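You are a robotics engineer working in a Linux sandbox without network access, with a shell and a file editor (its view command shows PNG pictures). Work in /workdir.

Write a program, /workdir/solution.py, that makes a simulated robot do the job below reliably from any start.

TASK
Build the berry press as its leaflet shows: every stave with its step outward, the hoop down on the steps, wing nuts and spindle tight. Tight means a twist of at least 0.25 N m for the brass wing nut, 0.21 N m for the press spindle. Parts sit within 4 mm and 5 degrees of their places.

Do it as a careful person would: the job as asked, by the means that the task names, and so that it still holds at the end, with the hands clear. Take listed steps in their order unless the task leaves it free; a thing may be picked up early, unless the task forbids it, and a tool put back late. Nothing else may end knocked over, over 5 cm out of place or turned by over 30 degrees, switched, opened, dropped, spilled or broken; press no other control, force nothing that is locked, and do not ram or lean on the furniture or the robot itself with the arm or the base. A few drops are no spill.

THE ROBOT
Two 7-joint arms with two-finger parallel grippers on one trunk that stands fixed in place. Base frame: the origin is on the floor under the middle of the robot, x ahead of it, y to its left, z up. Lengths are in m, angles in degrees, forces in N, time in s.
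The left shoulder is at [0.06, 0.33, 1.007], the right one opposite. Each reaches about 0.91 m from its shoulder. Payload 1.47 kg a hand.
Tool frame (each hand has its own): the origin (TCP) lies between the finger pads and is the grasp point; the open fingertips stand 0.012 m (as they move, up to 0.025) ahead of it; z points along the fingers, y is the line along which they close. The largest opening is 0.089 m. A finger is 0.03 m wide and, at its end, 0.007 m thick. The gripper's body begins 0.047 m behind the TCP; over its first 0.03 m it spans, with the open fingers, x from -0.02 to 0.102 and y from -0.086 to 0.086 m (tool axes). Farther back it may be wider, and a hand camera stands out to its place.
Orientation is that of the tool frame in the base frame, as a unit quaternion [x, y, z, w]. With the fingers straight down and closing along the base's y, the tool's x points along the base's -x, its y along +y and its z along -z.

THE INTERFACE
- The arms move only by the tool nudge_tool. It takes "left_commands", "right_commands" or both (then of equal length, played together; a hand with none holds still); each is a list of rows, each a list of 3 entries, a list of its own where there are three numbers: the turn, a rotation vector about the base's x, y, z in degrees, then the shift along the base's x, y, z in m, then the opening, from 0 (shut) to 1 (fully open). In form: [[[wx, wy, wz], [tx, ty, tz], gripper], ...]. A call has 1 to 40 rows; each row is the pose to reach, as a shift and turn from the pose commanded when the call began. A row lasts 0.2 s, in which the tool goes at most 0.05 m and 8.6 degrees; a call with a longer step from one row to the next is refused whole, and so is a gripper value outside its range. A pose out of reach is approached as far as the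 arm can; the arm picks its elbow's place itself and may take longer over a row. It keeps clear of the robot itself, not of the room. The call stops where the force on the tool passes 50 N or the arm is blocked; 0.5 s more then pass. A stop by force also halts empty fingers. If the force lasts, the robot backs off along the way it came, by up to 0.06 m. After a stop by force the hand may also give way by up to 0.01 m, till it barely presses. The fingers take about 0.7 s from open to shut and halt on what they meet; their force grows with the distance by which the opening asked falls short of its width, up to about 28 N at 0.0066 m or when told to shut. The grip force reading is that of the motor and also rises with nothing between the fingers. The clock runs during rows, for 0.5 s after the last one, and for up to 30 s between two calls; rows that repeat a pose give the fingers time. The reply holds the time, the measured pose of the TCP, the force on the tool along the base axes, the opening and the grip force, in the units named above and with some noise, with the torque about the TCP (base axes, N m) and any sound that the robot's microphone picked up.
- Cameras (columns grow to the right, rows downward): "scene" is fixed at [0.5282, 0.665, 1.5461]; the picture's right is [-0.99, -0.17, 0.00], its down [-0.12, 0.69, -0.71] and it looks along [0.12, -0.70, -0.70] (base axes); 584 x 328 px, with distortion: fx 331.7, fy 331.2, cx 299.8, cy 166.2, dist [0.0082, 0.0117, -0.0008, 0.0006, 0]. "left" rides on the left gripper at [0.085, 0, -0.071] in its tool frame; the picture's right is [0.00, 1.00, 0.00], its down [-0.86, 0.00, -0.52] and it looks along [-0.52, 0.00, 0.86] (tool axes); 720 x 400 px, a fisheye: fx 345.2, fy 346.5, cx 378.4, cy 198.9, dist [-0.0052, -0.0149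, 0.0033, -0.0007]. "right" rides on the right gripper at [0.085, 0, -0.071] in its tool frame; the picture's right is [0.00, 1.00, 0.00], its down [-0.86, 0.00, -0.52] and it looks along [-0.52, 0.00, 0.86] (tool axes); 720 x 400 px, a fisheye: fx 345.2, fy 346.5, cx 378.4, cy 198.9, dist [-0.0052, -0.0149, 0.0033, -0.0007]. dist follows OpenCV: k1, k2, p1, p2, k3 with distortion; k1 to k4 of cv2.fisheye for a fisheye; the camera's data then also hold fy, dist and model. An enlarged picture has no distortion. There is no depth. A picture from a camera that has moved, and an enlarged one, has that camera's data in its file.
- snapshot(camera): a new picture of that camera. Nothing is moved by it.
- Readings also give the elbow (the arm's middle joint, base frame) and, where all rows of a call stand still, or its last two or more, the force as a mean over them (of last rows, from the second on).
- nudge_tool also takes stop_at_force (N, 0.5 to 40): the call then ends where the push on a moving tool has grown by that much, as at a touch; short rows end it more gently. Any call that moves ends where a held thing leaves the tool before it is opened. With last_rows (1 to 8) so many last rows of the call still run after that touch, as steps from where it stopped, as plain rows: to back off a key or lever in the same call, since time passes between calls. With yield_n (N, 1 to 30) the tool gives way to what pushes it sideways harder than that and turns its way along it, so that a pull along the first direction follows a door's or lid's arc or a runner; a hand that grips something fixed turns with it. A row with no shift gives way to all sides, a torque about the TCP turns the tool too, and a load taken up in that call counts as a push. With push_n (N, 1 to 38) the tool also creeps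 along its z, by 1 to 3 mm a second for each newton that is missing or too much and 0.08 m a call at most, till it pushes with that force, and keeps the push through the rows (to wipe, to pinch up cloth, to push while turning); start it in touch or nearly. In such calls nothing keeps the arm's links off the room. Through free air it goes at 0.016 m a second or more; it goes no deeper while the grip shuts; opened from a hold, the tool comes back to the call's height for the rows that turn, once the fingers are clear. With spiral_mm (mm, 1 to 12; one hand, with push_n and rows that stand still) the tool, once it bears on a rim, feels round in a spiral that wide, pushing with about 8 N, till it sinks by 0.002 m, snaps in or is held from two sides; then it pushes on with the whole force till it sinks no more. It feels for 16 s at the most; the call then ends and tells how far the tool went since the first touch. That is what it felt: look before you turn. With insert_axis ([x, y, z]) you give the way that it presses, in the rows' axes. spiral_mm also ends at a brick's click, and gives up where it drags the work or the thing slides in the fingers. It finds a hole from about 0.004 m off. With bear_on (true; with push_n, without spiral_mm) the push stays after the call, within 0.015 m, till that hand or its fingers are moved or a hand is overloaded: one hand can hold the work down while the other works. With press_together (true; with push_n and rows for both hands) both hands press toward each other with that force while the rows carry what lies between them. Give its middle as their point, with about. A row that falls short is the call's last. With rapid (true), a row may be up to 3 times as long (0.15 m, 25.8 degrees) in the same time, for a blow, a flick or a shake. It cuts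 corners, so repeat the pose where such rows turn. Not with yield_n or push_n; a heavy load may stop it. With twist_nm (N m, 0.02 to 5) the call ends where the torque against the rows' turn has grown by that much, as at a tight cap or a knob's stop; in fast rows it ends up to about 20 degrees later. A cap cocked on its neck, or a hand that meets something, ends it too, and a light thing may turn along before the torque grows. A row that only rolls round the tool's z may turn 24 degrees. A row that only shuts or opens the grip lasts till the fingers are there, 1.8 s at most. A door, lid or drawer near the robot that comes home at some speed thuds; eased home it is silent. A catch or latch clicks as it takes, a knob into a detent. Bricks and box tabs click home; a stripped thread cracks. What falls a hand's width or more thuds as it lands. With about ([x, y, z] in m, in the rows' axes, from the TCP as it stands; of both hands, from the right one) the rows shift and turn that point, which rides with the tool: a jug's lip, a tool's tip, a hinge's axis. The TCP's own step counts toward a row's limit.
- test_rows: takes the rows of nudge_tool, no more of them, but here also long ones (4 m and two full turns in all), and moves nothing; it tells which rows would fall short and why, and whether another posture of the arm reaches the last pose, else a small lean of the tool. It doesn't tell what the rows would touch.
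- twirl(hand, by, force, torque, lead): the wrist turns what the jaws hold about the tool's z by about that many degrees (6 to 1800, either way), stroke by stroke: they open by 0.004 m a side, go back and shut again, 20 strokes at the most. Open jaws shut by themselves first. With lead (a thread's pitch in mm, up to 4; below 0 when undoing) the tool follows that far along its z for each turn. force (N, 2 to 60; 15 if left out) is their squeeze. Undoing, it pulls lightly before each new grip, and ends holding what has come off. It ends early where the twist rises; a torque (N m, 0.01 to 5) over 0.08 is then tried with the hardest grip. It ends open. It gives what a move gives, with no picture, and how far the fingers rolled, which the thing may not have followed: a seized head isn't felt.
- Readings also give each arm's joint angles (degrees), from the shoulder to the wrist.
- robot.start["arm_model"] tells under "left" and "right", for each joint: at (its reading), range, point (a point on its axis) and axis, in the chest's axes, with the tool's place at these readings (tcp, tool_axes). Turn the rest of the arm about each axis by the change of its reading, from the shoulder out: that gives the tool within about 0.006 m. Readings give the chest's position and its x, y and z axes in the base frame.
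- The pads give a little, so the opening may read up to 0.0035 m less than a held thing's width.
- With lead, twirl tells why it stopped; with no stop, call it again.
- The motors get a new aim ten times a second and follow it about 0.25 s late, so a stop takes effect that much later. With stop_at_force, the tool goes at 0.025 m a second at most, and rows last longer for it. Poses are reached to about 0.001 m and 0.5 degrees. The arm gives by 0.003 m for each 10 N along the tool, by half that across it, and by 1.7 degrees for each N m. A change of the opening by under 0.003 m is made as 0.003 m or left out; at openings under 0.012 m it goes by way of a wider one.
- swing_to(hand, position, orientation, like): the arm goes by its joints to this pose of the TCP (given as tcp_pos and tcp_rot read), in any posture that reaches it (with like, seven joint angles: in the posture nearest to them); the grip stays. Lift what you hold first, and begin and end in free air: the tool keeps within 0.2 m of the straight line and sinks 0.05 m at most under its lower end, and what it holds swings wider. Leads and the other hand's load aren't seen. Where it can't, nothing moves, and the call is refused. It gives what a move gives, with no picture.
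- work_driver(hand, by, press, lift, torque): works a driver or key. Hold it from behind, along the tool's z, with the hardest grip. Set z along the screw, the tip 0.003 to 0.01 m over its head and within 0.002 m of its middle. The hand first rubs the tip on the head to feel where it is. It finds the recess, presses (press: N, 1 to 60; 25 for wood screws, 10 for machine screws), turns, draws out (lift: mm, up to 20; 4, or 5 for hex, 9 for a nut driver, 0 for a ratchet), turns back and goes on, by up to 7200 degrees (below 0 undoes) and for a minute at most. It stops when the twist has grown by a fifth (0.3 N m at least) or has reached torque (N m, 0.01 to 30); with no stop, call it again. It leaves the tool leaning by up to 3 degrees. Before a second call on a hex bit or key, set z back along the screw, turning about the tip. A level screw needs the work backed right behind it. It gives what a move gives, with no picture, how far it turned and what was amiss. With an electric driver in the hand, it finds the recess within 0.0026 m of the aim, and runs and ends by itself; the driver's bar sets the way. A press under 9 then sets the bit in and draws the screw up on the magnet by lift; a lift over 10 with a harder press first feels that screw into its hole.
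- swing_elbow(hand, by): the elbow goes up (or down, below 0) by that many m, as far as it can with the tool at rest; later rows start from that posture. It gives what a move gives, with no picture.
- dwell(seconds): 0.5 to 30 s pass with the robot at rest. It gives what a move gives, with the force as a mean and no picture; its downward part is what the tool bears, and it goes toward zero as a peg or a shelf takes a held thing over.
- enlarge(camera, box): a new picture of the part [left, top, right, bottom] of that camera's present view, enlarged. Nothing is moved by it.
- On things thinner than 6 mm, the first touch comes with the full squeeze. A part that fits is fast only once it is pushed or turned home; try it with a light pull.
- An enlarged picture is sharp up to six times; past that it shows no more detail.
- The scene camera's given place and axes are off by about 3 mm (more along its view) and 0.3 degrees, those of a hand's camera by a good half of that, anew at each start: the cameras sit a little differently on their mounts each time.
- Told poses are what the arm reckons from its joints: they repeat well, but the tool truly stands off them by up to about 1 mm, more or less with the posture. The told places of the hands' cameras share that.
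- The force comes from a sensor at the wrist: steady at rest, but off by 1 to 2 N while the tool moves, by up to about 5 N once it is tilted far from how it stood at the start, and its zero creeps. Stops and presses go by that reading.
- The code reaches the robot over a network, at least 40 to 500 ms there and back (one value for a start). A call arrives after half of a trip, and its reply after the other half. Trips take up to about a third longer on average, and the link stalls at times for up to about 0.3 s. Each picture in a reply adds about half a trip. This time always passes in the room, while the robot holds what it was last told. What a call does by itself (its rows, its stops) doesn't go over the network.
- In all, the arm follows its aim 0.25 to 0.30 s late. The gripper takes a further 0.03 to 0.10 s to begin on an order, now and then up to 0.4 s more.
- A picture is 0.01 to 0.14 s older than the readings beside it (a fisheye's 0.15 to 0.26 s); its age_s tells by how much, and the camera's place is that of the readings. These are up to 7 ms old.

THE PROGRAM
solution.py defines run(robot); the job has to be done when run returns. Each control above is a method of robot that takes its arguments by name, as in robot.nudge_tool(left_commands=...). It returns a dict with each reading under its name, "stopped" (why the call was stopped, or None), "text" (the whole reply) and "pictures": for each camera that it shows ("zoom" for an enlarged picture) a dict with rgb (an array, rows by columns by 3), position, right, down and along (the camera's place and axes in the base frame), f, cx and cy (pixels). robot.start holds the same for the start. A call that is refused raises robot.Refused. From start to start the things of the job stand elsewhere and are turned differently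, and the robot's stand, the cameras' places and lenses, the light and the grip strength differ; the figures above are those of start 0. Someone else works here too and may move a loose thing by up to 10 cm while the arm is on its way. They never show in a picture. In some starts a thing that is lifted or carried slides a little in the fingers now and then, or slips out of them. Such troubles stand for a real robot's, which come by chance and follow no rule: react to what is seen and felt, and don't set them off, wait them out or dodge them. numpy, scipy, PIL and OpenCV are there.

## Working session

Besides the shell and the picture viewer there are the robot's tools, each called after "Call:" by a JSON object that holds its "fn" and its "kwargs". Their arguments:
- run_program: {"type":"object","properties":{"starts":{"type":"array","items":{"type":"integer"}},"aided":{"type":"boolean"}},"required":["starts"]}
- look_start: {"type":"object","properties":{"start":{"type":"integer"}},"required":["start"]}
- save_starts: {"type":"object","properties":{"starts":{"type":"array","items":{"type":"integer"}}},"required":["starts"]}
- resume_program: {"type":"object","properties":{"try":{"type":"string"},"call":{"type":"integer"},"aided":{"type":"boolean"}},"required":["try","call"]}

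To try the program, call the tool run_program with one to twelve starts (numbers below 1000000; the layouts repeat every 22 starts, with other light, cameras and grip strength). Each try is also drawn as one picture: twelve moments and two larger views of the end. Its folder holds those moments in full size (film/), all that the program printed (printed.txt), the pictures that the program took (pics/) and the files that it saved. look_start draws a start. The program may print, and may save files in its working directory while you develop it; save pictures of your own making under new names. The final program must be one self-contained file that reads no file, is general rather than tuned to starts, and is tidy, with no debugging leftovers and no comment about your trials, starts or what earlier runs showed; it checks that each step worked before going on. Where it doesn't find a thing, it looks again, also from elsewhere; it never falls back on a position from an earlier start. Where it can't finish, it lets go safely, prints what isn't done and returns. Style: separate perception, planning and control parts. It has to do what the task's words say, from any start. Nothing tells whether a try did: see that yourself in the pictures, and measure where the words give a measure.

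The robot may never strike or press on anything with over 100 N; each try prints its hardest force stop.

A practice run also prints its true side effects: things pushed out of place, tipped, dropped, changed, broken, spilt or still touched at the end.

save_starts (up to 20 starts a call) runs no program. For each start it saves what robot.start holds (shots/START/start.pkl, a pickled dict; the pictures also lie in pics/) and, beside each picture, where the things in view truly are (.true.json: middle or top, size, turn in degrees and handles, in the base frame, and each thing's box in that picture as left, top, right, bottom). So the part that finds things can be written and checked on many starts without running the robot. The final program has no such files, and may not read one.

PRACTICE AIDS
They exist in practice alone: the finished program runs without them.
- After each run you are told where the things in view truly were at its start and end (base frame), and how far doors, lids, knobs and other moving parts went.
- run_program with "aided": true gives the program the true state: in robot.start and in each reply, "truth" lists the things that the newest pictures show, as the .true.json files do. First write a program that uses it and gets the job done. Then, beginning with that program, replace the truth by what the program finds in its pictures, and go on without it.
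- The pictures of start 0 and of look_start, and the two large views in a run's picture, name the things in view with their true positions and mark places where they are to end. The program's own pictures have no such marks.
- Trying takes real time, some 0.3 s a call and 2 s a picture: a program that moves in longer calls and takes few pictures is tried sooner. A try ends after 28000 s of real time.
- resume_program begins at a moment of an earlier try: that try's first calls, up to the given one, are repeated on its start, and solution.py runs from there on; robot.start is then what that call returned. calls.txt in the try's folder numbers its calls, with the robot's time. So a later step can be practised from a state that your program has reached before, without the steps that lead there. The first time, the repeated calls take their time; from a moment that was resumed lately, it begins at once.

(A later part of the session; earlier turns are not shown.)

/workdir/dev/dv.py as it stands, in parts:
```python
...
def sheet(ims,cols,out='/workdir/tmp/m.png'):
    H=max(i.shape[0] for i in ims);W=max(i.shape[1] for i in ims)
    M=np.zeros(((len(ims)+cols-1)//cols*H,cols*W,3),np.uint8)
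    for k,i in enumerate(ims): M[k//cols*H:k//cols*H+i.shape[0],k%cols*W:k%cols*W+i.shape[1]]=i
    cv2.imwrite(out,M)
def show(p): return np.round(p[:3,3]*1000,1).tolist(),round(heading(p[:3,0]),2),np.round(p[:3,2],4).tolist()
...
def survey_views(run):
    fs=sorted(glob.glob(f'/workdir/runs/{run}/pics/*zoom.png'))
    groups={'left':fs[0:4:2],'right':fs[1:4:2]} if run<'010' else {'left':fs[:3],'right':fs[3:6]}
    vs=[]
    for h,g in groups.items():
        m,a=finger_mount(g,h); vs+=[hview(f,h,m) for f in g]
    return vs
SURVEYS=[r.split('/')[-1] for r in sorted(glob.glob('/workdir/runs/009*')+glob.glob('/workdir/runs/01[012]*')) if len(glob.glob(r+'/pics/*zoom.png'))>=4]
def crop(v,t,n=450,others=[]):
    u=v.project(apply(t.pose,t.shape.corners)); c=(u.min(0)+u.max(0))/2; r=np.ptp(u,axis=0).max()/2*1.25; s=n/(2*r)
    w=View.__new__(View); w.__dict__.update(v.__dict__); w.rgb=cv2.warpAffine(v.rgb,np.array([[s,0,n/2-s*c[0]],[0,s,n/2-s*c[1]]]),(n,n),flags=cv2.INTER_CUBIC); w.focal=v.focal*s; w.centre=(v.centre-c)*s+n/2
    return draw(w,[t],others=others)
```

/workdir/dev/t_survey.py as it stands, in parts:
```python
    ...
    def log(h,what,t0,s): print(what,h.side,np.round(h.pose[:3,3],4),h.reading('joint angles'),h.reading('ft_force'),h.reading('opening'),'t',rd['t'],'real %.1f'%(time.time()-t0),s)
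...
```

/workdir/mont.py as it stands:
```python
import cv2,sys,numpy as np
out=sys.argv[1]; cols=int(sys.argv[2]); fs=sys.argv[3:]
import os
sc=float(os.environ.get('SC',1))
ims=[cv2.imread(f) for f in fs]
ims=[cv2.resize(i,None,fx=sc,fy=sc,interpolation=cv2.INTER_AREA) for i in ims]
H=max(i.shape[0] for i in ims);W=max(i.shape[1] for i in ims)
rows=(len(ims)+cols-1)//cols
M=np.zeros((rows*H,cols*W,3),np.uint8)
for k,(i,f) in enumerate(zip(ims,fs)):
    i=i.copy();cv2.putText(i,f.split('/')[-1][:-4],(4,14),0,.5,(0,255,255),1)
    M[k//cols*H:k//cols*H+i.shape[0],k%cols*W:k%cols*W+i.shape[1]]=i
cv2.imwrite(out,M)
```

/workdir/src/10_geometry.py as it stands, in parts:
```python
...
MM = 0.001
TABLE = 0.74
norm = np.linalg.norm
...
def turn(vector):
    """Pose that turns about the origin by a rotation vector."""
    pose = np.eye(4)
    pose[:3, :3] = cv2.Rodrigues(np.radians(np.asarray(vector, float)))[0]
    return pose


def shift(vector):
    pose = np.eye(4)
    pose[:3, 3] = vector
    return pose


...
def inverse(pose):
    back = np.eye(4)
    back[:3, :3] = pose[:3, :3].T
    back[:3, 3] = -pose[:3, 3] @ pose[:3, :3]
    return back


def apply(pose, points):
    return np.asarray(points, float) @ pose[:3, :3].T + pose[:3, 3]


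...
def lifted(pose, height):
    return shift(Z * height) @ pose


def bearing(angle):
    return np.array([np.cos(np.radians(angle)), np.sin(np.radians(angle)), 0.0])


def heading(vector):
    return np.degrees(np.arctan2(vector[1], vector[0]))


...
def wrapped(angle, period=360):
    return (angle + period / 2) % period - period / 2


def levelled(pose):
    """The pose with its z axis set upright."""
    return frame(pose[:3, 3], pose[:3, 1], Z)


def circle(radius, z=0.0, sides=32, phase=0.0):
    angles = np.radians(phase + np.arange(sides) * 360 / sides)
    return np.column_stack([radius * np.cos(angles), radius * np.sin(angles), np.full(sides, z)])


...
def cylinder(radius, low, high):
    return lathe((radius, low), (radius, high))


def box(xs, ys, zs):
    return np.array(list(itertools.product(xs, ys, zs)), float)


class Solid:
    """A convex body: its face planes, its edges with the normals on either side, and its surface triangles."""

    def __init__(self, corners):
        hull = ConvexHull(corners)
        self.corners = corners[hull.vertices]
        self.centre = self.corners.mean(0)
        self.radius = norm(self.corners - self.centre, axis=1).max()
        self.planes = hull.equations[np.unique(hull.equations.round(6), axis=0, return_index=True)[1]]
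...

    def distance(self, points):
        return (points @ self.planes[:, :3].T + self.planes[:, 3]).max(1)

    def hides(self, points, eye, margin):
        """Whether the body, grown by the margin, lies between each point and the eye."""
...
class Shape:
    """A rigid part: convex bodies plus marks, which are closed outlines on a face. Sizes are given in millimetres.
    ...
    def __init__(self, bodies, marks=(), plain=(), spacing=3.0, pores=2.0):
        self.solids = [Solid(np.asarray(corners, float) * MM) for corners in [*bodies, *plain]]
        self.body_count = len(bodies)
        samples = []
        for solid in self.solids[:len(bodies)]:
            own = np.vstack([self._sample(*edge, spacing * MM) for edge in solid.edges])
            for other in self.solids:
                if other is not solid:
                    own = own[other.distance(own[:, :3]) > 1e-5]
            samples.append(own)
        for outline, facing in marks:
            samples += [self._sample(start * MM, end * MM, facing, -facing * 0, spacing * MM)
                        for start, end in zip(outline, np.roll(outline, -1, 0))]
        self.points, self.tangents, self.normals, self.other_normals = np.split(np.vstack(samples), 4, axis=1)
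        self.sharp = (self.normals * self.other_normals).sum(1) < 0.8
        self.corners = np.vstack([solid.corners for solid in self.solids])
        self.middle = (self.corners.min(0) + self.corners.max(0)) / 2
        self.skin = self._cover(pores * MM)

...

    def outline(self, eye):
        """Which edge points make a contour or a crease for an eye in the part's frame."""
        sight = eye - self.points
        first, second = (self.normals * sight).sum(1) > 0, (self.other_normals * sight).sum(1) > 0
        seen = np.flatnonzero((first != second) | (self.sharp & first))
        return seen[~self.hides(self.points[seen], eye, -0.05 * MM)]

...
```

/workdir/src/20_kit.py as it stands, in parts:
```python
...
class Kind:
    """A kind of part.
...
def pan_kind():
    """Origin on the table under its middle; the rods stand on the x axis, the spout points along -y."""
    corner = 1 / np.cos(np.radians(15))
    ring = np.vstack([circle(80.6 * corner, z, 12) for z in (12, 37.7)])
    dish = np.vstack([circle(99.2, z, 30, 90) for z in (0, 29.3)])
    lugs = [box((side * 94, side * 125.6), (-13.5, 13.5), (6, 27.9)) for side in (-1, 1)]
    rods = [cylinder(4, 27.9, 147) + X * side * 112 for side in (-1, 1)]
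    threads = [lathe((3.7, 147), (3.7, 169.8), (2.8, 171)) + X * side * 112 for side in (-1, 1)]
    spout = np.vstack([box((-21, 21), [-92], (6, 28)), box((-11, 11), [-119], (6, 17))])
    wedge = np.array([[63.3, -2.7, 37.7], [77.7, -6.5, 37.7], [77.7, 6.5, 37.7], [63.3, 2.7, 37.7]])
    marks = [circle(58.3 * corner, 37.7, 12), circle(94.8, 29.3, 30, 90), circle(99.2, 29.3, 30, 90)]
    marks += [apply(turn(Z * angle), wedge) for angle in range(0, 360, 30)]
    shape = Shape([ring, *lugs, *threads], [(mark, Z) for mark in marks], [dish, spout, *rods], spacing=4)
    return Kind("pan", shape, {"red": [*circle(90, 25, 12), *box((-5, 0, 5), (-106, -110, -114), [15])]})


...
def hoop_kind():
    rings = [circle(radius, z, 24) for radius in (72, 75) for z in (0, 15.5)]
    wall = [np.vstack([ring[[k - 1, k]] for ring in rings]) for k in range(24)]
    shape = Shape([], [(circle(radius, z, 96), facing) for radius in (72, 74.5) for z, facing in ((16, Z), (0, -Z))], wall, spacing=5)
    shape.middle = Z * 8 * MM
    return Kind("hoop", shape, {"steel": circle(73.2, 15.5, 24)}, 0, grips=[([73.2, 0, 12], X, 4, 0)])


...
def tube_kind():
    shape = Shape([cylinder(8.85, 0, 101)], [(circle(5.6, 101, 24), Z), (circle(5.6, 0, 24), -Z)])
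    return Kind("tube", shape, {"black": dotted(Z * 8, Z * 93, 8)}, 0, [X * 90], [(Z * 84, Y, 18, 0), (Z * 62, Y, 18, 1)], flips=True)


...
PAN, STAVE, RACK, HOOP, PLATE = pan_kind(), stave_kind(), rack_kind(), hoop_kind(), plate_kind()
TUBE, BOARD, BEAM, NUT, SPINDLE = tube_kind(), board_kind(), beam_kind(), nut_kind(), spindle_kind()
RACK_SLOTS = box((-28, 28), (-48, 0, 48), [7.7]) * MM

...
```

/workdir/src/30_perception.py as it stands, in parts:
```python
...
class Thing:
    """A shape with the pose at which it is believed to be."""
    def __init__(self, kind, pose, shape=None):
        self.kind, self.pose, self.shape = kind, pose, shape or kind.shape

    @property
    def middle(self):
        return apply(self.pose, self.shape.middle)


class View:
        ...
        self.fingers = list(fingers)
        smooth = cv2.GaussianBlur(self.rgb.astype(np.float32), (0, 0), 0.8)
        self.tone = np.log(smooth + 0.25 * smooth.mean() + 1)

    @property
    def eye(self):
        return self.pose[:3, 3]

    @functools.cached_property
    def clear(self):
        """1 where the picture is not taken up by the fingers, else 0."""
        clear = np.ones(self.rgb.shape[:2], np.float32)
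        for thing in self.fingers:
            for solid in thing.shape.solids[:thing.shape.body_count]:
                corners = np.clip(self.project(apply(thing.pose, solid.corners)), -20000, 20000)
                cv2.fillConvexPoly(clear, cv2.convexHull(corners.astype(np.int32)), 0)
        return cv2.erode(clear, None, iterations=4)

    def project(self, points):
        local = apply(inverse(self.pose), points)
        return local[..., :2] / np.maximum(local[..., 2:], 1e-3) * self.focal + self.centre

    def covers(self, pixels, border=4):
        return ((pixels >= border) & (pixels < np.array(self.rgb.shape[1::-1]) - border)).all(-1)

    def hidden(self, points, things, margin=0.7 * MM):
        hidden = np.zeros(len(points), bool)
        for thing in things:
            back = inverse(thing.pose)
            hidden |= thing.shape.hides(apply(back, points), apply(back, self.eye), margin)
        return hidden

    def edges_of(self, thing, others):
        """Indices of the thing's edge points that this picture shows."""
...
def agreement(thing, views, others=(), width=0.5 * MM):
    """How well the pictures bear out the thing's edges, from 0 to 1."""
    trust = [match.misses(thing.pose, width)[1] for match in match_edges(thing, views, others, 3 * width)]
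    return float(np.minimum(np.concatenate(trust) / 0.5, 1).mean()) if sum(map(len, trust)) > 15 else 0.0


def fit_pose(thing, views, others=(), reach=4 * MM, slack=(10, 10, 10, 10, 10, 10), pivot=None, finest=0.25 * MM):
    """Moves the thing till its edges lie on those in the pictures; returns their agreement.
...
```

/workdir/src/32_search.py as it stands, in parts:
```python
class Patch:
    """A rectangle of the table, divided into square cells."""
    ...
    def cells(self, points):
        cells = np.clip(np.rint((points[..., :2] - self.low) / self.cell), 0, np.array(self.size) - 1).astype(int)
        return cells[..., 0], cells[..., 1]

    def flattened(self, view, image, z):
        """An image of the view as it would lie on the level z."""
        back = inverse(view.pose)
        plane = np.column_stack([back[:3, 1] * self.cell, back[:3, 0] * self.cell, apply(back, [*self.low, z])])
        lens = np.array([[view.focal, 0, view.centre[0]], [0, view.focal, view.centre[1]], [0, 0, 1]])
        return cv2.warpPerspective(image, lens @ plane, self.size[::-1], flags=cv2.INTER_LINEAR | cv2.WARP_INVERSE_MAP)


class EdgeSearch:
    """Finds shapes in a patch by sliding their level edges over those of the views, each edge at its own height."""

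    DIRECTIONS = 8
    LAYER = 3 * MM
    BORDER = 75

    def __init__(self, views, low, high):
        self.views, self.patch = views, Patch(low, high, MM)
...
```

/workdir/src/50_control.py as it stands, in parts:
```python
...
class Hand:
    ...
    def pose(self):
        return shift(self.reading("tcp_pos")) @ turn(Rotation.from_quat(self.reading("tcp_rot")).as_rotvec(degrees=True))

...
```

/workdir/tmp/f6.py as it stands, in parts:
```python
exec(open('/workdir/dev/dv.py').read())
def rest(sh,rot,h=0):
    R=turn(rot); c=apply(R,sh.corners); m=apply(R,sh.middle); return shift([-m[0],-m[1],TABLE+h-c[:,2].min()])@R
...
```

```bash
cd /workdir; python - <<'E'
s=open('/workdir/src/30_perception.py').read()
s=s.replace('''    def project(self, points):''','''    @functools.cached_property
    def colours(self):
        """For each colour of the kit, how much each pixel looks like it, from 0 to 1."""
        red, green, blue = cv2.split(np.log(cv2.blur(self.rgb, (2, 2)).astype(np.float32) + 8))
        light, redness, yellowness = (red + green) / 2, red - green, green - blue
        light -= np.median(light[self.clear > 0])
        brass = ramp(yellowness - redness, 0.25, 0.45)
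        return {"red": ramp(redness - yellowness, 0.08, 0.22), "brass": brass,
                "wood": ramp(yellowness, 0.2, 0.32) * (1 - brass) * ramp(light, -0.8, -0.4),
                "steel": ramp(redness + yellowness, 0.38, 0.24) * ramp(light, -0.6, -0.1),
                "black": ramp(light, -0.1, -0.45) * ramp(np.abs(redness - yellowness), 0.3, 0.15)}

    def project(self, points):''')
open('/workdir/src/30_perception.py','w').write(s)
s=open('/workdir/src/10_geometry.py').read()
s=s.replace('''def levelled(''','''def ramp(value, zero, one):
    return np.clip((value - zero) / (one - zero), 0, 1)


def levelled(''')
s=s.replace('''    def outline(self, eye):''','''    def distance(self, points):
        return np.min([solid.distance(points) for solid in self.solids], axis=0)

    def outline(self, eye):''')
open('/workdir/src/10_geometry.py','w').write(s)
s=open('/workdir/src/32_search.py').read()
s=s[:s.index('class EdgeSearch')]+'''class Search:
    """Finds parts in a patch by sliding their level edges and their colours over the views, each at its own height."""

    DIRECTIONS = 8
    LAYER = 3 * MM
    BORDER = 76

    def __init__(self, views, low, high):
        self.views, self.patch = views, Patch(low, high, MM)
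        self.edges = functools.lru_cache(30)(self._edges)

    def _mean(self, measure, level):
        """A measure of the views, averaged over those that show each spot of a level, in cells of 2 mm."""
        total, count = 0, 0.3
        for view in self.views:
            flatten = functools.partial(self.patch.flattened, view, z=TABLE + level * self.LAYER)
            seen = cv2.erode(flatten(view.clear), None)[::2, ::2] > 0.99
            total += np.array([cv2.dilate(image, None)[::2, ::2] * seen for image in measure(view, flatten)])
            count += seen.astype(np.float32)
        return np.pad(total / count, ((0, 0), (self.BORDER,) * 2, (self.BORDER,) * 2))

    def _edges(self, level):
        def directed(view, flatten):
            tone = flatten(view.tone)
            dx, dy = (cv2.Sobel(tone, cv2.CV_32F, *order, scale=1 / 8) for order in ((0, 1), (1, 0)))
            doubled = [cv2.transform(product, np.ones((1, 3))) for product in (dx * dx - dy * dy, 2 * dx * dy)]
            power = cv2.magnitude(*doubled)
            direction = np.rint(cv2.phase(*doubled) * self.DIRECTIONS / (2 * np.pi)).astype(np.uint8) % self.DIRECTIONS
            strength = power / (power + 0.04 ** 2)
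            return [strength * (direction == k) for k in range(self.DIRECTIONS)]

        edges = self._mean(directed, level)
        edges = np.maximum(edges, 0.7 * np.maximum(np.roll(edges, 1, 0), np.roll(edges, -1, 0)))
        return edges - 0.6 * edges.mean(0)

    def _colour(self, colour, level):
        return self._mean(lambda view, flatten: [flatten(view.colours[colour])], level)[0]

    def _levels(self, points, coarseness=1):
        return np.rint((points[:, 2] - TABLE) / self.LAYER / coarseness).astype(int) * coarseness

    def _slide(self, images, points, yaw):
        rows, columns = np.array(self.patch.size) // 2
        total = np.zeros((rows, columns), np.float32)
        for image, (row, column, _) in zip(images, np.rint(apply(turn(Z * yaw), points) / (2 * MM)).astype(int) + self.BORDER):
            total += image[row:row + rows, column:column + columns]
        return total / len(points)

    def guesses(self, kind, rest, count):
        """The likeliest poses, with scores, of a part that rests in the given way."""
        shape = kind.shape
        index = shape.outline(apply(inverse(rest), [0.003, 0.002, 3]))
        index = index[np.abs(shape.tangents[index] @ rest[2, :3]) < 0.7]
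        index = np.random.default_rng(0).permutation(index)[:90]
        points, normals = apply(rest, shape.points[index]), heading(rest[:3, :3] @ shape.tangents[index].T) + 90
        edges = [self.edges(level) for level in self._levels(points)]
        colour_layer = functools.cache(self._colour)
        paint = [([colour_layer(colour, level) for level in self._levels(apply(rest, dots), 2)], apply(rest, dots))
                 for colour, dots in kind.paint.items()]
        period = kind.period if abs(rest[2, 2]) > 0.99 else 360
        best, best_yaw = np.zeros((2, *np.array(self.patch.size) // 2), np.float32)
        for yaw in np.linspace(0, period, int(np.radians(period) * norm(points[:, :2], axis=1).max() / (5 * MM)) + 1, endpoint=False):
            directions = np.rint((normals + yaw) * self.DIRECTIONS / 180).astype(int) % self.DIRECTIONS
            score = self._slide([layer[direction] for layer, direction in zip(edges, directions)], points, yaw)
            for images, dots in paint:
                score *= self._slide(images, dots, yaw)
            best_yaw[score > best] = yaw
            best = np.maximum(best, score)
        peaks = np.argwhere((best == cv2.dilate(best, np.ones((7, 7)))) & (best > 0.03))
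        peaks = peaks[np.argsort(-best[tuple(peaks.T)])[:count]]
        return [(best[tuple(peak)], shift([*self.patch.low + 2 * MM * peak, 0]) @ turn(Z * best_yaw[tuple(peak)]) @ rest) for peak in peaks]

    def find(self, kind, others, count=1, rests=None, heights=(0,)):
        """Up to `count` parts of a kind that are none of the other things, the surest first."""
        guesses = [guess for rest in rests or kind.rests for height in heights for guess in self.guesses(kind, lifted(rest, height), count + 5)]
        things = [Thing(kind, pose) for _, pose in sorted(guesses, key=lambda guess: -guess[0])]
        things = [thing for thing in things if not overlaps(thing, others)][:4 * count + 6]
        for thing in things:
            lean = 0.1 if thing.pose[2, 2] > 0.999 else 8
            fit_pose(thing, self.views, others, slack=(5, 5, 4, lean, lean, 8), finest=0.5 * MM)
            thing.likeness = likeness(thing, self.views, others)
        found = []
        for thing in sorted(things, key=lambda thing: -thing.likeness):
            if thing.likeness > LEAST_LIKENESS and not overlaps(thing, found):
                found.append(thing)
        return found[:count]


LEAST_LIKENESS = 0.1


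def overlaps(thing, others):
    """Whether a good part of the thing would lie inside the others."""
    points = apply(thing.pose, np.vstack(list(thing.kind.paint.values())))
    return any((other.shape.distance(apply(inverse(other.pose), points)) < (2 * MM if other.kind is thing.kind else 0)).mean() > 0.3
               for other in others if other is not thing)


def likeness(thing, views, others):
    """How well the views bear out both the edges and the colours of a thing, from 0 to 1."""
    others = [other for other in others if other is not thing]
    shares = []
    for colour, points in thing.kind.paint.items():
        points, samples = apply(thing.pose, points), [[0]]
        for view in views:
            pixels = view.project(points)
            pixels = np.rint(pixels[view.covers(pixels) & ~view.hidden(points, [*others, *view.fingers])]).astype(int)
            samples.append(view.colours[colour][pixels[:, 1], pixels[:, 0]])
        shares.append(np.concatenate(samples).mean())
    return agreement(thing, views, others) * min(1, min(shares) / 0.8)


'''
open('/workdir/src/32_search.py','w').write(s)
E
cat > tmp/det.py <<'E'
exec(open('/workdir/dev/dv.py').read())
import pickle
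out={}
for run in SURVEYS[int(sys.argv[1])::2]:
    t0=time.time();vs=survey_views(run); es=Search(vs,(.44,-.6),(1.,.52)); found=[]; s=run
    for K,rests,hs,k in((PAN,None,[0],1),(RACK,None,[0],2),(HOOP,None,[0],1),(PLATE,PLATE.rests[:1],[0],1),(BOARD,None,[0],1),(BEAM,BEAM.rests[:1],[0],1),(TUBE,TUBE.rests[:1],[.01],2),(SPINDLE,SPINDLE.rests[1:2],[0,.007],1),(NUT,None,[0,.01],2)):
        res=es.find(K,found,k+1,rests,hs); found+=res[:k]; s+=' '+K.name+' '+'/'.join('%.0f'%(t.likeness*100) for t in res)
    print(s,'yaw %.0f'%heading(found[0].pose[:3,0]),'%.0fs'%(time.time()-t0),flush=True); out[run]=[(t.kind.name,t.pose) for t in found]
    ims=[]
    for t in found[-3:]:
        v=max(vs,key=lambda v:len(v.edges_of(t,found))-300*norm((v.eye-t.middle)[:2])); ims.append(crop(v,t,170))
    cv2.imwrite(f'tmp/d_{run}.png',np.hstack(ims))
pickle.dump(out,open('tmp/det%s.pkl'%sys.argv[1],'wb'))
E
export OMP_NUM_THREADS=1; (python tmp/det.py 0 & python tmp/det.py 1; wait) | sort; python mont.py tmp/m.png 3 tmp/d_*.png
```

```text
009_start22 pan 82 rack 79/75/73 hoop 74 plate 60/13 board 79/40 beam 89 tube 53/36/27 spindle 51/18 wing nut 84/63/45 yaw -93 23s
009_start23 pan 86 rack 79/73/64 hoop 77 plate 60/12 board 86/51 beam 90/13 tube 64/63/34 spindle 45/30 wing nut 80/80/49 yaw -91 23s
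009_start24 pan 60 rack 76/48 hoop 56/13 plate 38 board 68/52 beam 59 tube 76/64/27 spindle 48/15 wing nut 82/80/42 yaw -89 23s
009_start25 pan 79 rack 79/58 hoop 82/11 plate 60/18 board 69/59 beam 81 tube 66/49/40 spindle 57/20 wing nut 77/72/58 yaw -94 25s
009_start26 pan 85 rack 77/67 hoop 79/12 plate 64/11 board 66 beam 88/14 tube 69/67/32 spindle 51/30 wing nut 80/72/62 yaw -90 22s
009_start27 pan 70 rack 78/51 hoop 88/18 plate 40/16 board 55/21 beam 70 tube 69/69/35 spindle 52/28 wing nut 83/54/44 yaw -94 20s
009_start28 pan 68 rack 77/64 hoop 68 plate 57/13 board 64 beam 65/22 tube 77/71/31 spindle 40/30 wing nut 81/70/50 yaw -90 22s
009_start30 pan 70 rack 75/65 hoop 74 plate 61 board 44/42 beam 77/23 tube 60/55/31 spindle 53/29 wing nut 81/80/50 yaw -97 21s
009_start32 pan 83 rack 83/72/69 hoop 64/15 plate 48/11 board 78/39 beam 68 tube 80/60/31 spindle 59/34 wing nut 76/72/51 yaw -86 19s
010_start29 pan 72 rack 75/64 hoop 76/26 plate 41 board 61/39 beam 39 tube 73/54/30 spindle 55/24 wing nut 83/71/43 yaw -81 26s
010_start33 pan 85 rack 84/73 hoop 80/27 plate 49/11 board 71 beam 92 tube 76/72/46 spindle 45/28 wing nut 83/81/47 yaw -91 26s
011_start31 pan 84 rack 84/70/52 hoop 70/26 plate 60/19 board 81/46 beam 69 tube 67/57/31 spindle 61/25 wing nut 81/78/44 yaw -89 30s
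011_start34 pan 67 rack 68/63/53 hoop 69/24 plate 59 board 74/31 beam 80/12 tube 68/56/28 spindle 60/18 wing nut 82/70/60 yaw -91 25s
011_start38 pan 78 rack 77/76/46 hoop 85/24 plate 64/19 board 79 beam 80/13 tube 71/71/27 spindle 60/24 wing nut 79/74/54 yaw 8 22s
```

View /workdir/tmp/m.png

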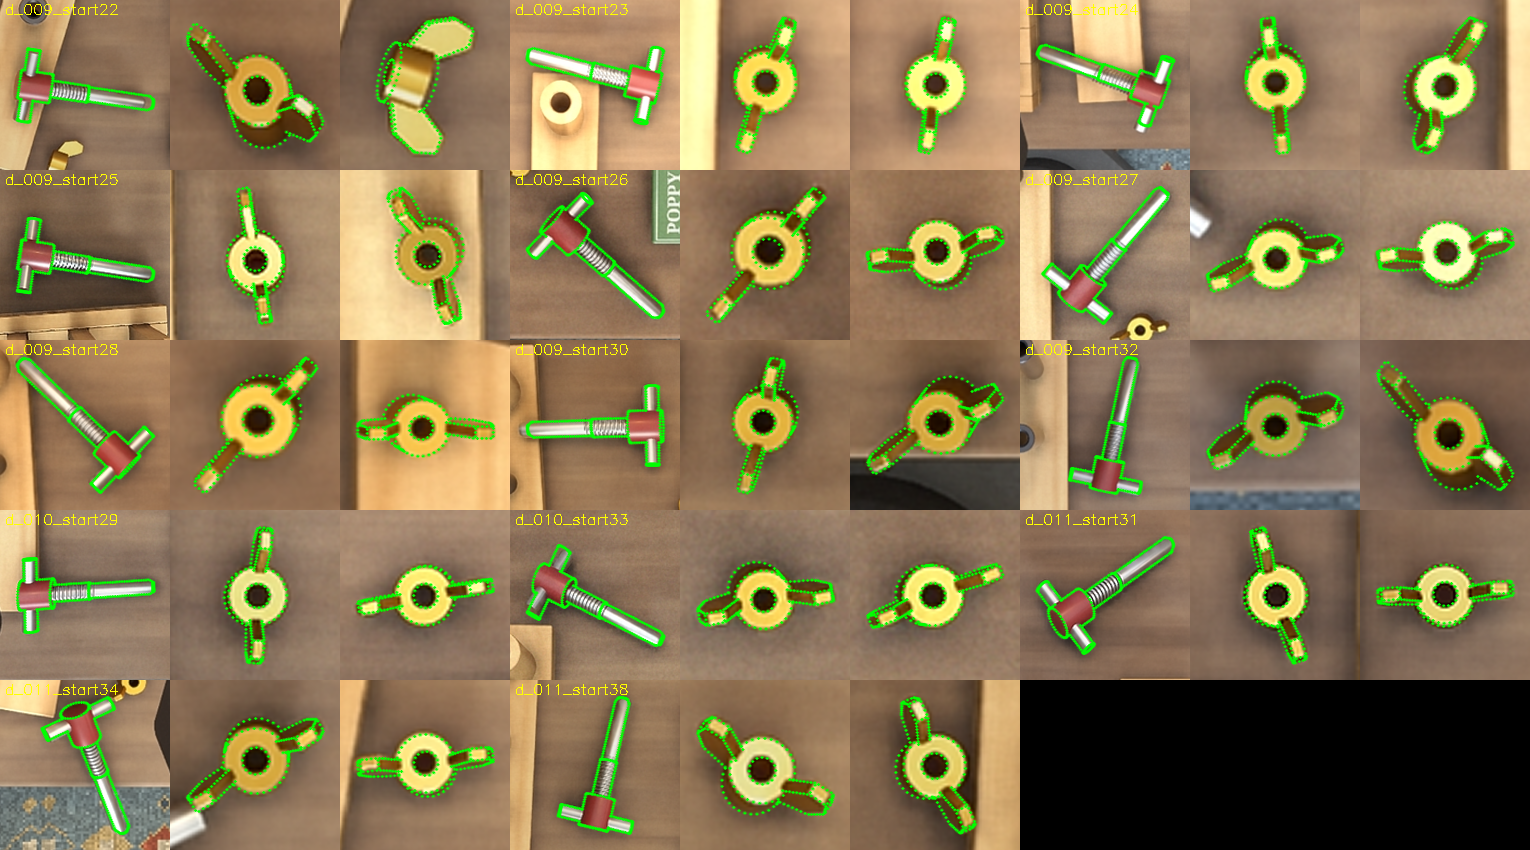

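```bash
cd /workdir; cat >> dev/dv.py <<'E'
KINDS={k.name:k for k in (PAN,STAVE,RACK,HOOP,PLATE,TUBE,BOARD,BEAM,NUT,SPINDLE)}
E
cat > tmp/a.py <<'E'
exec(open('/workdir/dev/dv.py').read())
import pickle
det={**pickle.load(open('tmp/det0.pkl','rb')),**pickle.load(open('tmp/det1.pkl','rb'))}; ims=[]
for run in ('009_start25','009_start26','011_start34','011_start38'):
    vs=survey_views(run); found=[Thing(KINDS[n],p) for n,p in det[run]]; es=Search(vs,(.44,-.6),(1.,.52))
    for t in es.find(NUT,found,2,None,[0,.01]):
        print(run,round(t.likeness,2),t.middle.round(3),[len(v.edges_of(t,found)) for v in vs]); v=max(vs,key=lambda v:len(v.edges_of(t,found))-300*norm((v.eye-t.middle)[:2])); ims.append(crop(v,t,170))
sheet(ims,8)
E
python tmp/a.py
```

```text
009_start25 0.49 [ 0.616 -0.483  0.761] [0, 0, 0, 168]
009_start25 0.47 [ 0.633 -0.49   0.76 ] [0, 0, 0, 162]
009_start26 0.61 [ 0.775 -0.341  0.76 ] [0, 0, 143, 176]
009_start26 0.53 [ 0.594 -0.464  0.749] [0, 0, 18, 159]
011_start34 0.64 [ 0.74  -0.399  0.757] [0, 0, 0, 143, 159, 51]
011_start34 0.6 [ 0.615 -0.487  0.749] [0, 0, 0, 150, 97, 0]
011_start38 0.53 [ 0.805 -0.505  0.759] [0, 0, 0, 169, 170, 0]
011_start38 0.47 [ 0.718 -0.362  0.761] [0, 0, 0, 128, 172, 169]
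```

View /workdir/tmp/m.png

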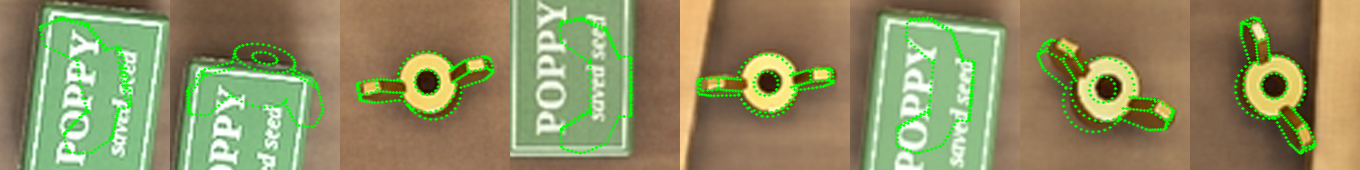

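```bash
cd /workdir; python - <<'E'
s=open('/workdir/src/30_perception.py').read()
s=s.replace("brass = ramp(yellowness - redness, 0.25, 0.45)","brass = ramp(yellowness - redness, 0.25, 0.45) * ramp(redness, -0.12, -0.04)")
s=s.replace('"wood": ramp(yellowness, 0.2, 0.32) * (1 - brass) * ramp(light, -0.8, -0.4)','"wood": ramp(yellowness, 0.2, 0.32) * ramp(redness, 0, 0.08) * (1 - brass) * ramp(light, -0.9, -0.5)')
s=s.replace('"steel": ramp(redness + yellowness, 0.38, 0.24)','"steel": ramp(np.abs(redness) + np.abs(yellowness), 0.38, 0.24)')
a=s.index('        clear = np.ones(self.rgb.shape[:2], np.float32)'); b=s.index('    @functools.cached_property\n    def colours')
s=s[:a]+'''        return self.beside(self.fingers, 4)

    def beside(self, things, margin):
        """1 where the picture is more than `margin` pixels away from the things, else 0."""
        mask = np.ones(self.rgb.shape[:2], np.float32)
        for thing in things:
            for solid in thing.shape.solids:
                corners = apply(thing.pose, solid.corners)
                if ((corners - self.eye) @ self.pose[:3, 2]).min() > 10 * MM:
                    cv2.fillConvexPoly(mask, cv2.convexHull(self.project(corners).astype(np.int32)), 0)
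        return cv2.erode(mask, None, iterations=margin)

    @functools.cached_property
    def hues(self):
        """Logarithmic lightness against the whole picture, redness and yellowness."""
        red, green, blue = cv2.split(np.log(cv2.blur(self.rgb, (3, 3)).astype(np.float32) + 8))
        light = (red + green) / 2
        return light - np.median(light[self.clear > 0]), red - green, green - blue

'''+s[b:]
a=s.index('        red, green, blue = cv2.split(np.log(cv2.blur(self.rgb, (2, 2))'); b=s.index('        brass = ramp')
s=s[:a]+'        light, redness, yellowness = self.hues\n'+s[b:]
s=s.replace("self.kind, self.pose, self.shape = kind, pose, shape or kind.shape\n","self.kind, self.pose, self.shape = kind, pose, shape or kind.shape\n        self.likeness = 0.0\n")
open('/workdir/src/30_perception.py','w').write(s)

s=open('/workdir/src/10_geometry.py').read()
s=s.replace("        self.body_count = len(bodies)\n","")
s=s.replace('''class Solid:''','''def wall(inner, outer, low, high, sides, phase=0.0):
    """The convex pieces of a ring about the z axis."""
    rings = [circle(radius, z, sides, phase) for radius in (inner, outer) for z in (low, high)]
    return [np.vstack([ring[[k - 1, k]] for ring in rings]) for k in range(sides)]


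def disc(radius):
    return cv2.getStructuringElement(cv2.MORPH_ELLIPSE, (2 * radius + 1,) * 2)


class Solid:''')
open('/workdir/src/10_geometry.py','w').write(s)

s=open('/workdir/src/20_kit.py').read()
s=s.replace('''    ring = np.vstack([circle(80.6 * corner, z, 12) for z in (12, 37.7)])
    dish = np.vstack([circle(99.2, z, 30, 90) for z in (0, 29.3)])
''','''    dish = [cylinder(99, 0, 12), *wall(58.3 * corner, 80.6 * corner, 12, 37.7, 12), *wall(96, 100, 12, 29.3, 15, 90)]
''')
s=s.replace("marks = [circle(58.3 * corner, 37.7, 12), circle(94.8, 29.3, 30, 90), circle(99.2, 29.3, 30, 90)]","marks = [circle(radius * corner, 37.7, 12) for radius in (58.3, 80.6)] + [circle(radius, 29.3, 30, 90) for radius in (94.8, 99.2)]")
s=s.replace("Shape([ring, *lugs, *threads], [(mark, Z) for mark in marks], [dish, spout, *rods], spacing=4)","Shape([*lugs, *threads], [(mark, Z) for mark in marks], [*dish, spout, *rods], spacing=4)")
s=s.replace('''    return Kind("pan", shape, {"red": [*circle(90, 25, 12), *box((-5, 0, 5), (-106, -110, -114), [15])]})''','''    return Kind("pan", shape, {"red": [*circle(90, 25, 12), *box((-5, 0, 5), (-106, -110, -114), [15])]},
                grips=[(bearing(angle) * 78.6 + Z * 26, bearing(angle), 41, 0) for angle in (-135, -45, 45, 75, 105, 135)])''')
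s=s.replace('''    rings = [circle(radius, z, 24) for radius in (72, 75) for z in (0, 15.5)]
    wall = [np.vstack([ring[[k - 1, k]] for ring in rings]) for k in range(24)]
    shape = Shape([], [(circle(radius, z, 96), facing) for radius in (72, 74.5) for z, facing in ((16, Z), (0, -Z))], wall, spacing=5)
    shape.middle = Z * 8 * MM
''','''    marks = [(circle(radius, z, 96), facing) for radius in (72, 74.5) for z, facing in ((16, Z), (0, -Z))]
    shape = Shape([], marks, wall(72.5, 75, 0.2, 15.8, 24, 7.5), spacing=5)
''')
s=s.replace("[(Z * 84, Y, 18, 0), (Z * 62, Y, 18, 1)]","[(Z * 90, Y, 18, 0), (Z * 70, Y, 18, 0.5)]")
open('/workdir/src/20_kit.py','w').write(s)

s=open('/workdir/src/32_search.py').read()
a=s.index('    return any((other.shape.distance'); b=s.index('def likeness')
s=s[:a]+'''    return any((other.shape.distance(apply(inverse(other.pose), points)) < 0).mean() > 0.3
               or other.kind is thing.kind and norm((other.middle - thing.middle)[:2]) < 14 * MM
               for other in others if other is not thing)


'''+s[b:]
s=s.replace("return agreement(thing, views, others) * min","return agreement(thing, views, others, 0.7 * MM) * min")
s+='''class Ground:
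    """Where the table is, and how high the things on it stand that are no part of the kit."""

    PATCH = Patch((0.3, -0.75), (1.1, 0.65), 4 * MM)

    def __init__(self, views, things):
        seen, bare, white = np.zeros((3, *self.PATCH.size))
        kit = np.zeros(self.PATCH.size, np.uint8)
        for thing in things:
            kit[self.PATCH.cells(thing.middle)] = 1
        kit = self._hull(kit)
        for view in views:
            visible = self.PATCH.flattened(view, view.clear * view.beside(things, 9), TABLE) > 0.99
            hues = self.PATCH.flattened(view, cv2.blur(cv2.merge(view.hues), (5, 5)), TABLE)
            if (visible & kit).any():
                light, redness, yellowness = cv2.split(hues - np.median(hues[visible & kit], 0))
                seen += visible
                bare += visible & (np.hypot(redness, yellowness) < 0.1) & (light > -0.9) & (light < 0.25)
                white += visible & (light > 0.25) & (redness + yellowness < -0.2)
        wood = cv2.morphologyEx(((bare > 0.6 * seen) | kit).astype(np.uint8), cv2.MORPH_OPEN, disc(5))
        labels = cv2.connectedComponents(wood)[1]
        table = self._hull(labels == np.bincount(labels[kit]).argmax())
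        self.inland = cv2.distanceTransform(table.astype(np.uint8), cv2.DIST_L2, 5) * self.PATCH.cell
        clutter = cv2.morphologyEx((bare < 0.2 * seen).astype(np.uint8) * table, cv2.MORPH_OPEN, disc(2))
        sheets = cv2.morphologyEx((white > 0.7 * seen).astype(np.uint8), cv2.MORPH_OPEN, disc(1))
        sheets = cv2.morphologyEx(cv2.morphologyEx(sheets, cv2.MORPH_CLOSE, disc(10)), cv2.MORPH_OPEN, np.ones((2, 15)))
        self.heights = TABLE + np.maximum(0.025 * clutter, self._leaning(sheets * cv2.dilate(table.astype(np.uint8), disc(8))))

    @staticmethod
    def _hull(mask):
        return cv2.fillConvexPoly(np.zeros(mask.shape, np.uint8), cv2.convexHull(cv2.findNonZero(mask.astype(np.uint8))), 1) > 0

    def _leaning(self, sheets):
        """Heights of leaflets that stand on their near edges and lean away from the robot."""
        behind = np.cumsum(np.maximum.accumulate(sheets * (self.PATCH.points(0)[..., 0] > 0.65)), 0) * self.PATCH.cell
        return np.minimum(2.5 * behind, 0.27)

    def from_edge(self, points):
        """How far inside the table's edge the outermost of the points lies."""
        return self.inland[self.PATCH.cells(np.asarray(points))].min()


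def staves_in(rack, views, others):
    """The staves that stand in a rack, each turned the way that its step shows."""
    staves = [Thing(STAVE, levelled(rack.pose) @ shift(slot)) for slot in RACK_SLOTS]
    for stave in staves * 2:
        around = [other for other in [*others, rack, *staves] if other is not stave]
        ways = [Thing(STAVE, stave.pose @ turn(Z * angle)) for angle in (0, 180)]
        for way in ways:
            fit_pose(way, views, around, 2 * MM, (1, 1, 0.5, 0.3, 0.3, 1), finest=0.5 * MM)
            way.likeness = likeness(way, views, around)
        best = max(ways, key=lambda way: way.likeness)
        stave.pose, stave.likeness = best.pose, best.likeness
    return staves


def find_kit(views):
    """The things of the kit that overhead views show."""
    search, things = Search(views, (0.44, -0.6), (1.0, 0.52)), []
    for kind in (PAN, HOOP, PLATE, BEAM):
        things += search.find(kind, things, rests=kind.rests[:1])
    racks = [(rack, staves_in(rack, views, things)) for rack in search.find(RACK, things, 3)]
    for rack, staves in sorted(racks, key=lambda pair: -sum(stave.likeness for stave in pair[1]))[:2]:
        things += [rack, *(stave for stave in staves if stave.likeness > LEAST_LIKENESS)]
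    things += search.find(BOARD, things)
    things += search.find(TUBE, things, 2, TUBE.rests[:1], [BOARD_TOP])
    things += search.find(SPINDLE, things, 1, SPINDLE.rests[1:2], [0, 0.7 * BOARD_TOP])
    things += search.find(NUT, things, 2, heights=[0, BOARD_TOP])
    for kind, count in missing_from(things).items():
        things += search.find(kind, things, count, heights=[0, BOARD_TOP])
    return things


def missing_from(things):
    short = {kind: count - sum(thing.kind is kind for thing in things) for kind, count in PARTS_LIST.items()}
    return {kind: count for kind, count in short.items() if count > 0}


'''
s=s.replace("LEAST_LIKENESS = 0.1","LEAST_LIKENESS = 0.33")
open('/workdir/src/32_search.py','w').write(s)
s=open('/workdir/src/20_kit.py').read()
s=s.replace("RACK_SLOTS =","PARTS_LIST = {PAN: 1, STAVE: 12, HOOP: 1, PLATE: 1, TUBE: 2, BEAM: 1, NUT: 2, SPINDLE: 1}\nBOARD_TOP = 10 * MM\nRACK_SLOTS =")
open('/workdir/src/20_kit.py','w').write(s)
E
cat > dev/det.py <<'E'
exec(open('/workdir/dev/dv.py').read())
import pickle
for run in [r for r in SURVEYS if len(sys.argv)<3 or sys.argv[2] in r][int(sys.argv[1])::2]:
    t0=time.time();vs=survey_views(run); th=find_kit(vs); g=Ground(vs,th)
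    tr=json.load(open('shots/%d/pics/000_scene.true.json'%(int(run.split('start')[1])%22)))['things']; errs=[]
    for x in tr:
        if x['name']=='oak stave':
            t=min([t for t in th if t.kind is STAVE],key=lambda t:norm(t.middle-x['centre'])); errs.append((norm(t.middle-x['centre'])*1000,abs(wrapped(heading(t.pose[:3,0])-x['yaw']))))
    edge=g.PATCH.low[0]+.004*np.argmax(g.inland[:,190]>0)
    print(run,' '.join(k.name+' %.0f'%(100*min([t.likeness for t in th if t.kind is k] or [0])) for k in KINDS.values()),missing_from(th),'stave err',np.max(errs,0).round(1),'edge %.3f'%edge,'%.0fs'%(time.time()-t0),flush=True)
    pickle.dump(([(t.kind.name,t.pose) for t in th],g.inland,g.heights),open(f'tmp/w_{run}.pkl','wb'))
    im=np.dstack([np.clip((g.heights-TABLE)*4000,0,255),(g.inland>0)*90,np.clip((g.heights-TABLE-.03)*1000,0,255)]).astype(np.uint8)
    for t in th: im[g.PATCH.cells(apply(t.pose,t.shape.skin))]=(0,200,255)
    cv2.imwrite(f'tmp/d_{run}.png',im[::-1,::-1])
E
cat >> dev/dv.py <<'E'
def world(run):
    import pickle
    th,inl,h=pickle.load(open(f'/workdir/tmp/w_{run}.pkl','rb')); g=Ground.__new__(Ground); g.inland,g.heights=inl,h
    return [Thing(KINDS[n],p) for n,p in th],g
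E
export OMP_NUM_THREADS=1; (python dev/det.py 0 & python dev/det.py 1; wait) 2>&1| sort; python mont.py tmp/m.png 4 tmp/d_*.png
```

```text
Still running in the background as job /tmp/bash_jobs.1000/a26c54a776e4 (pid 2769).
```

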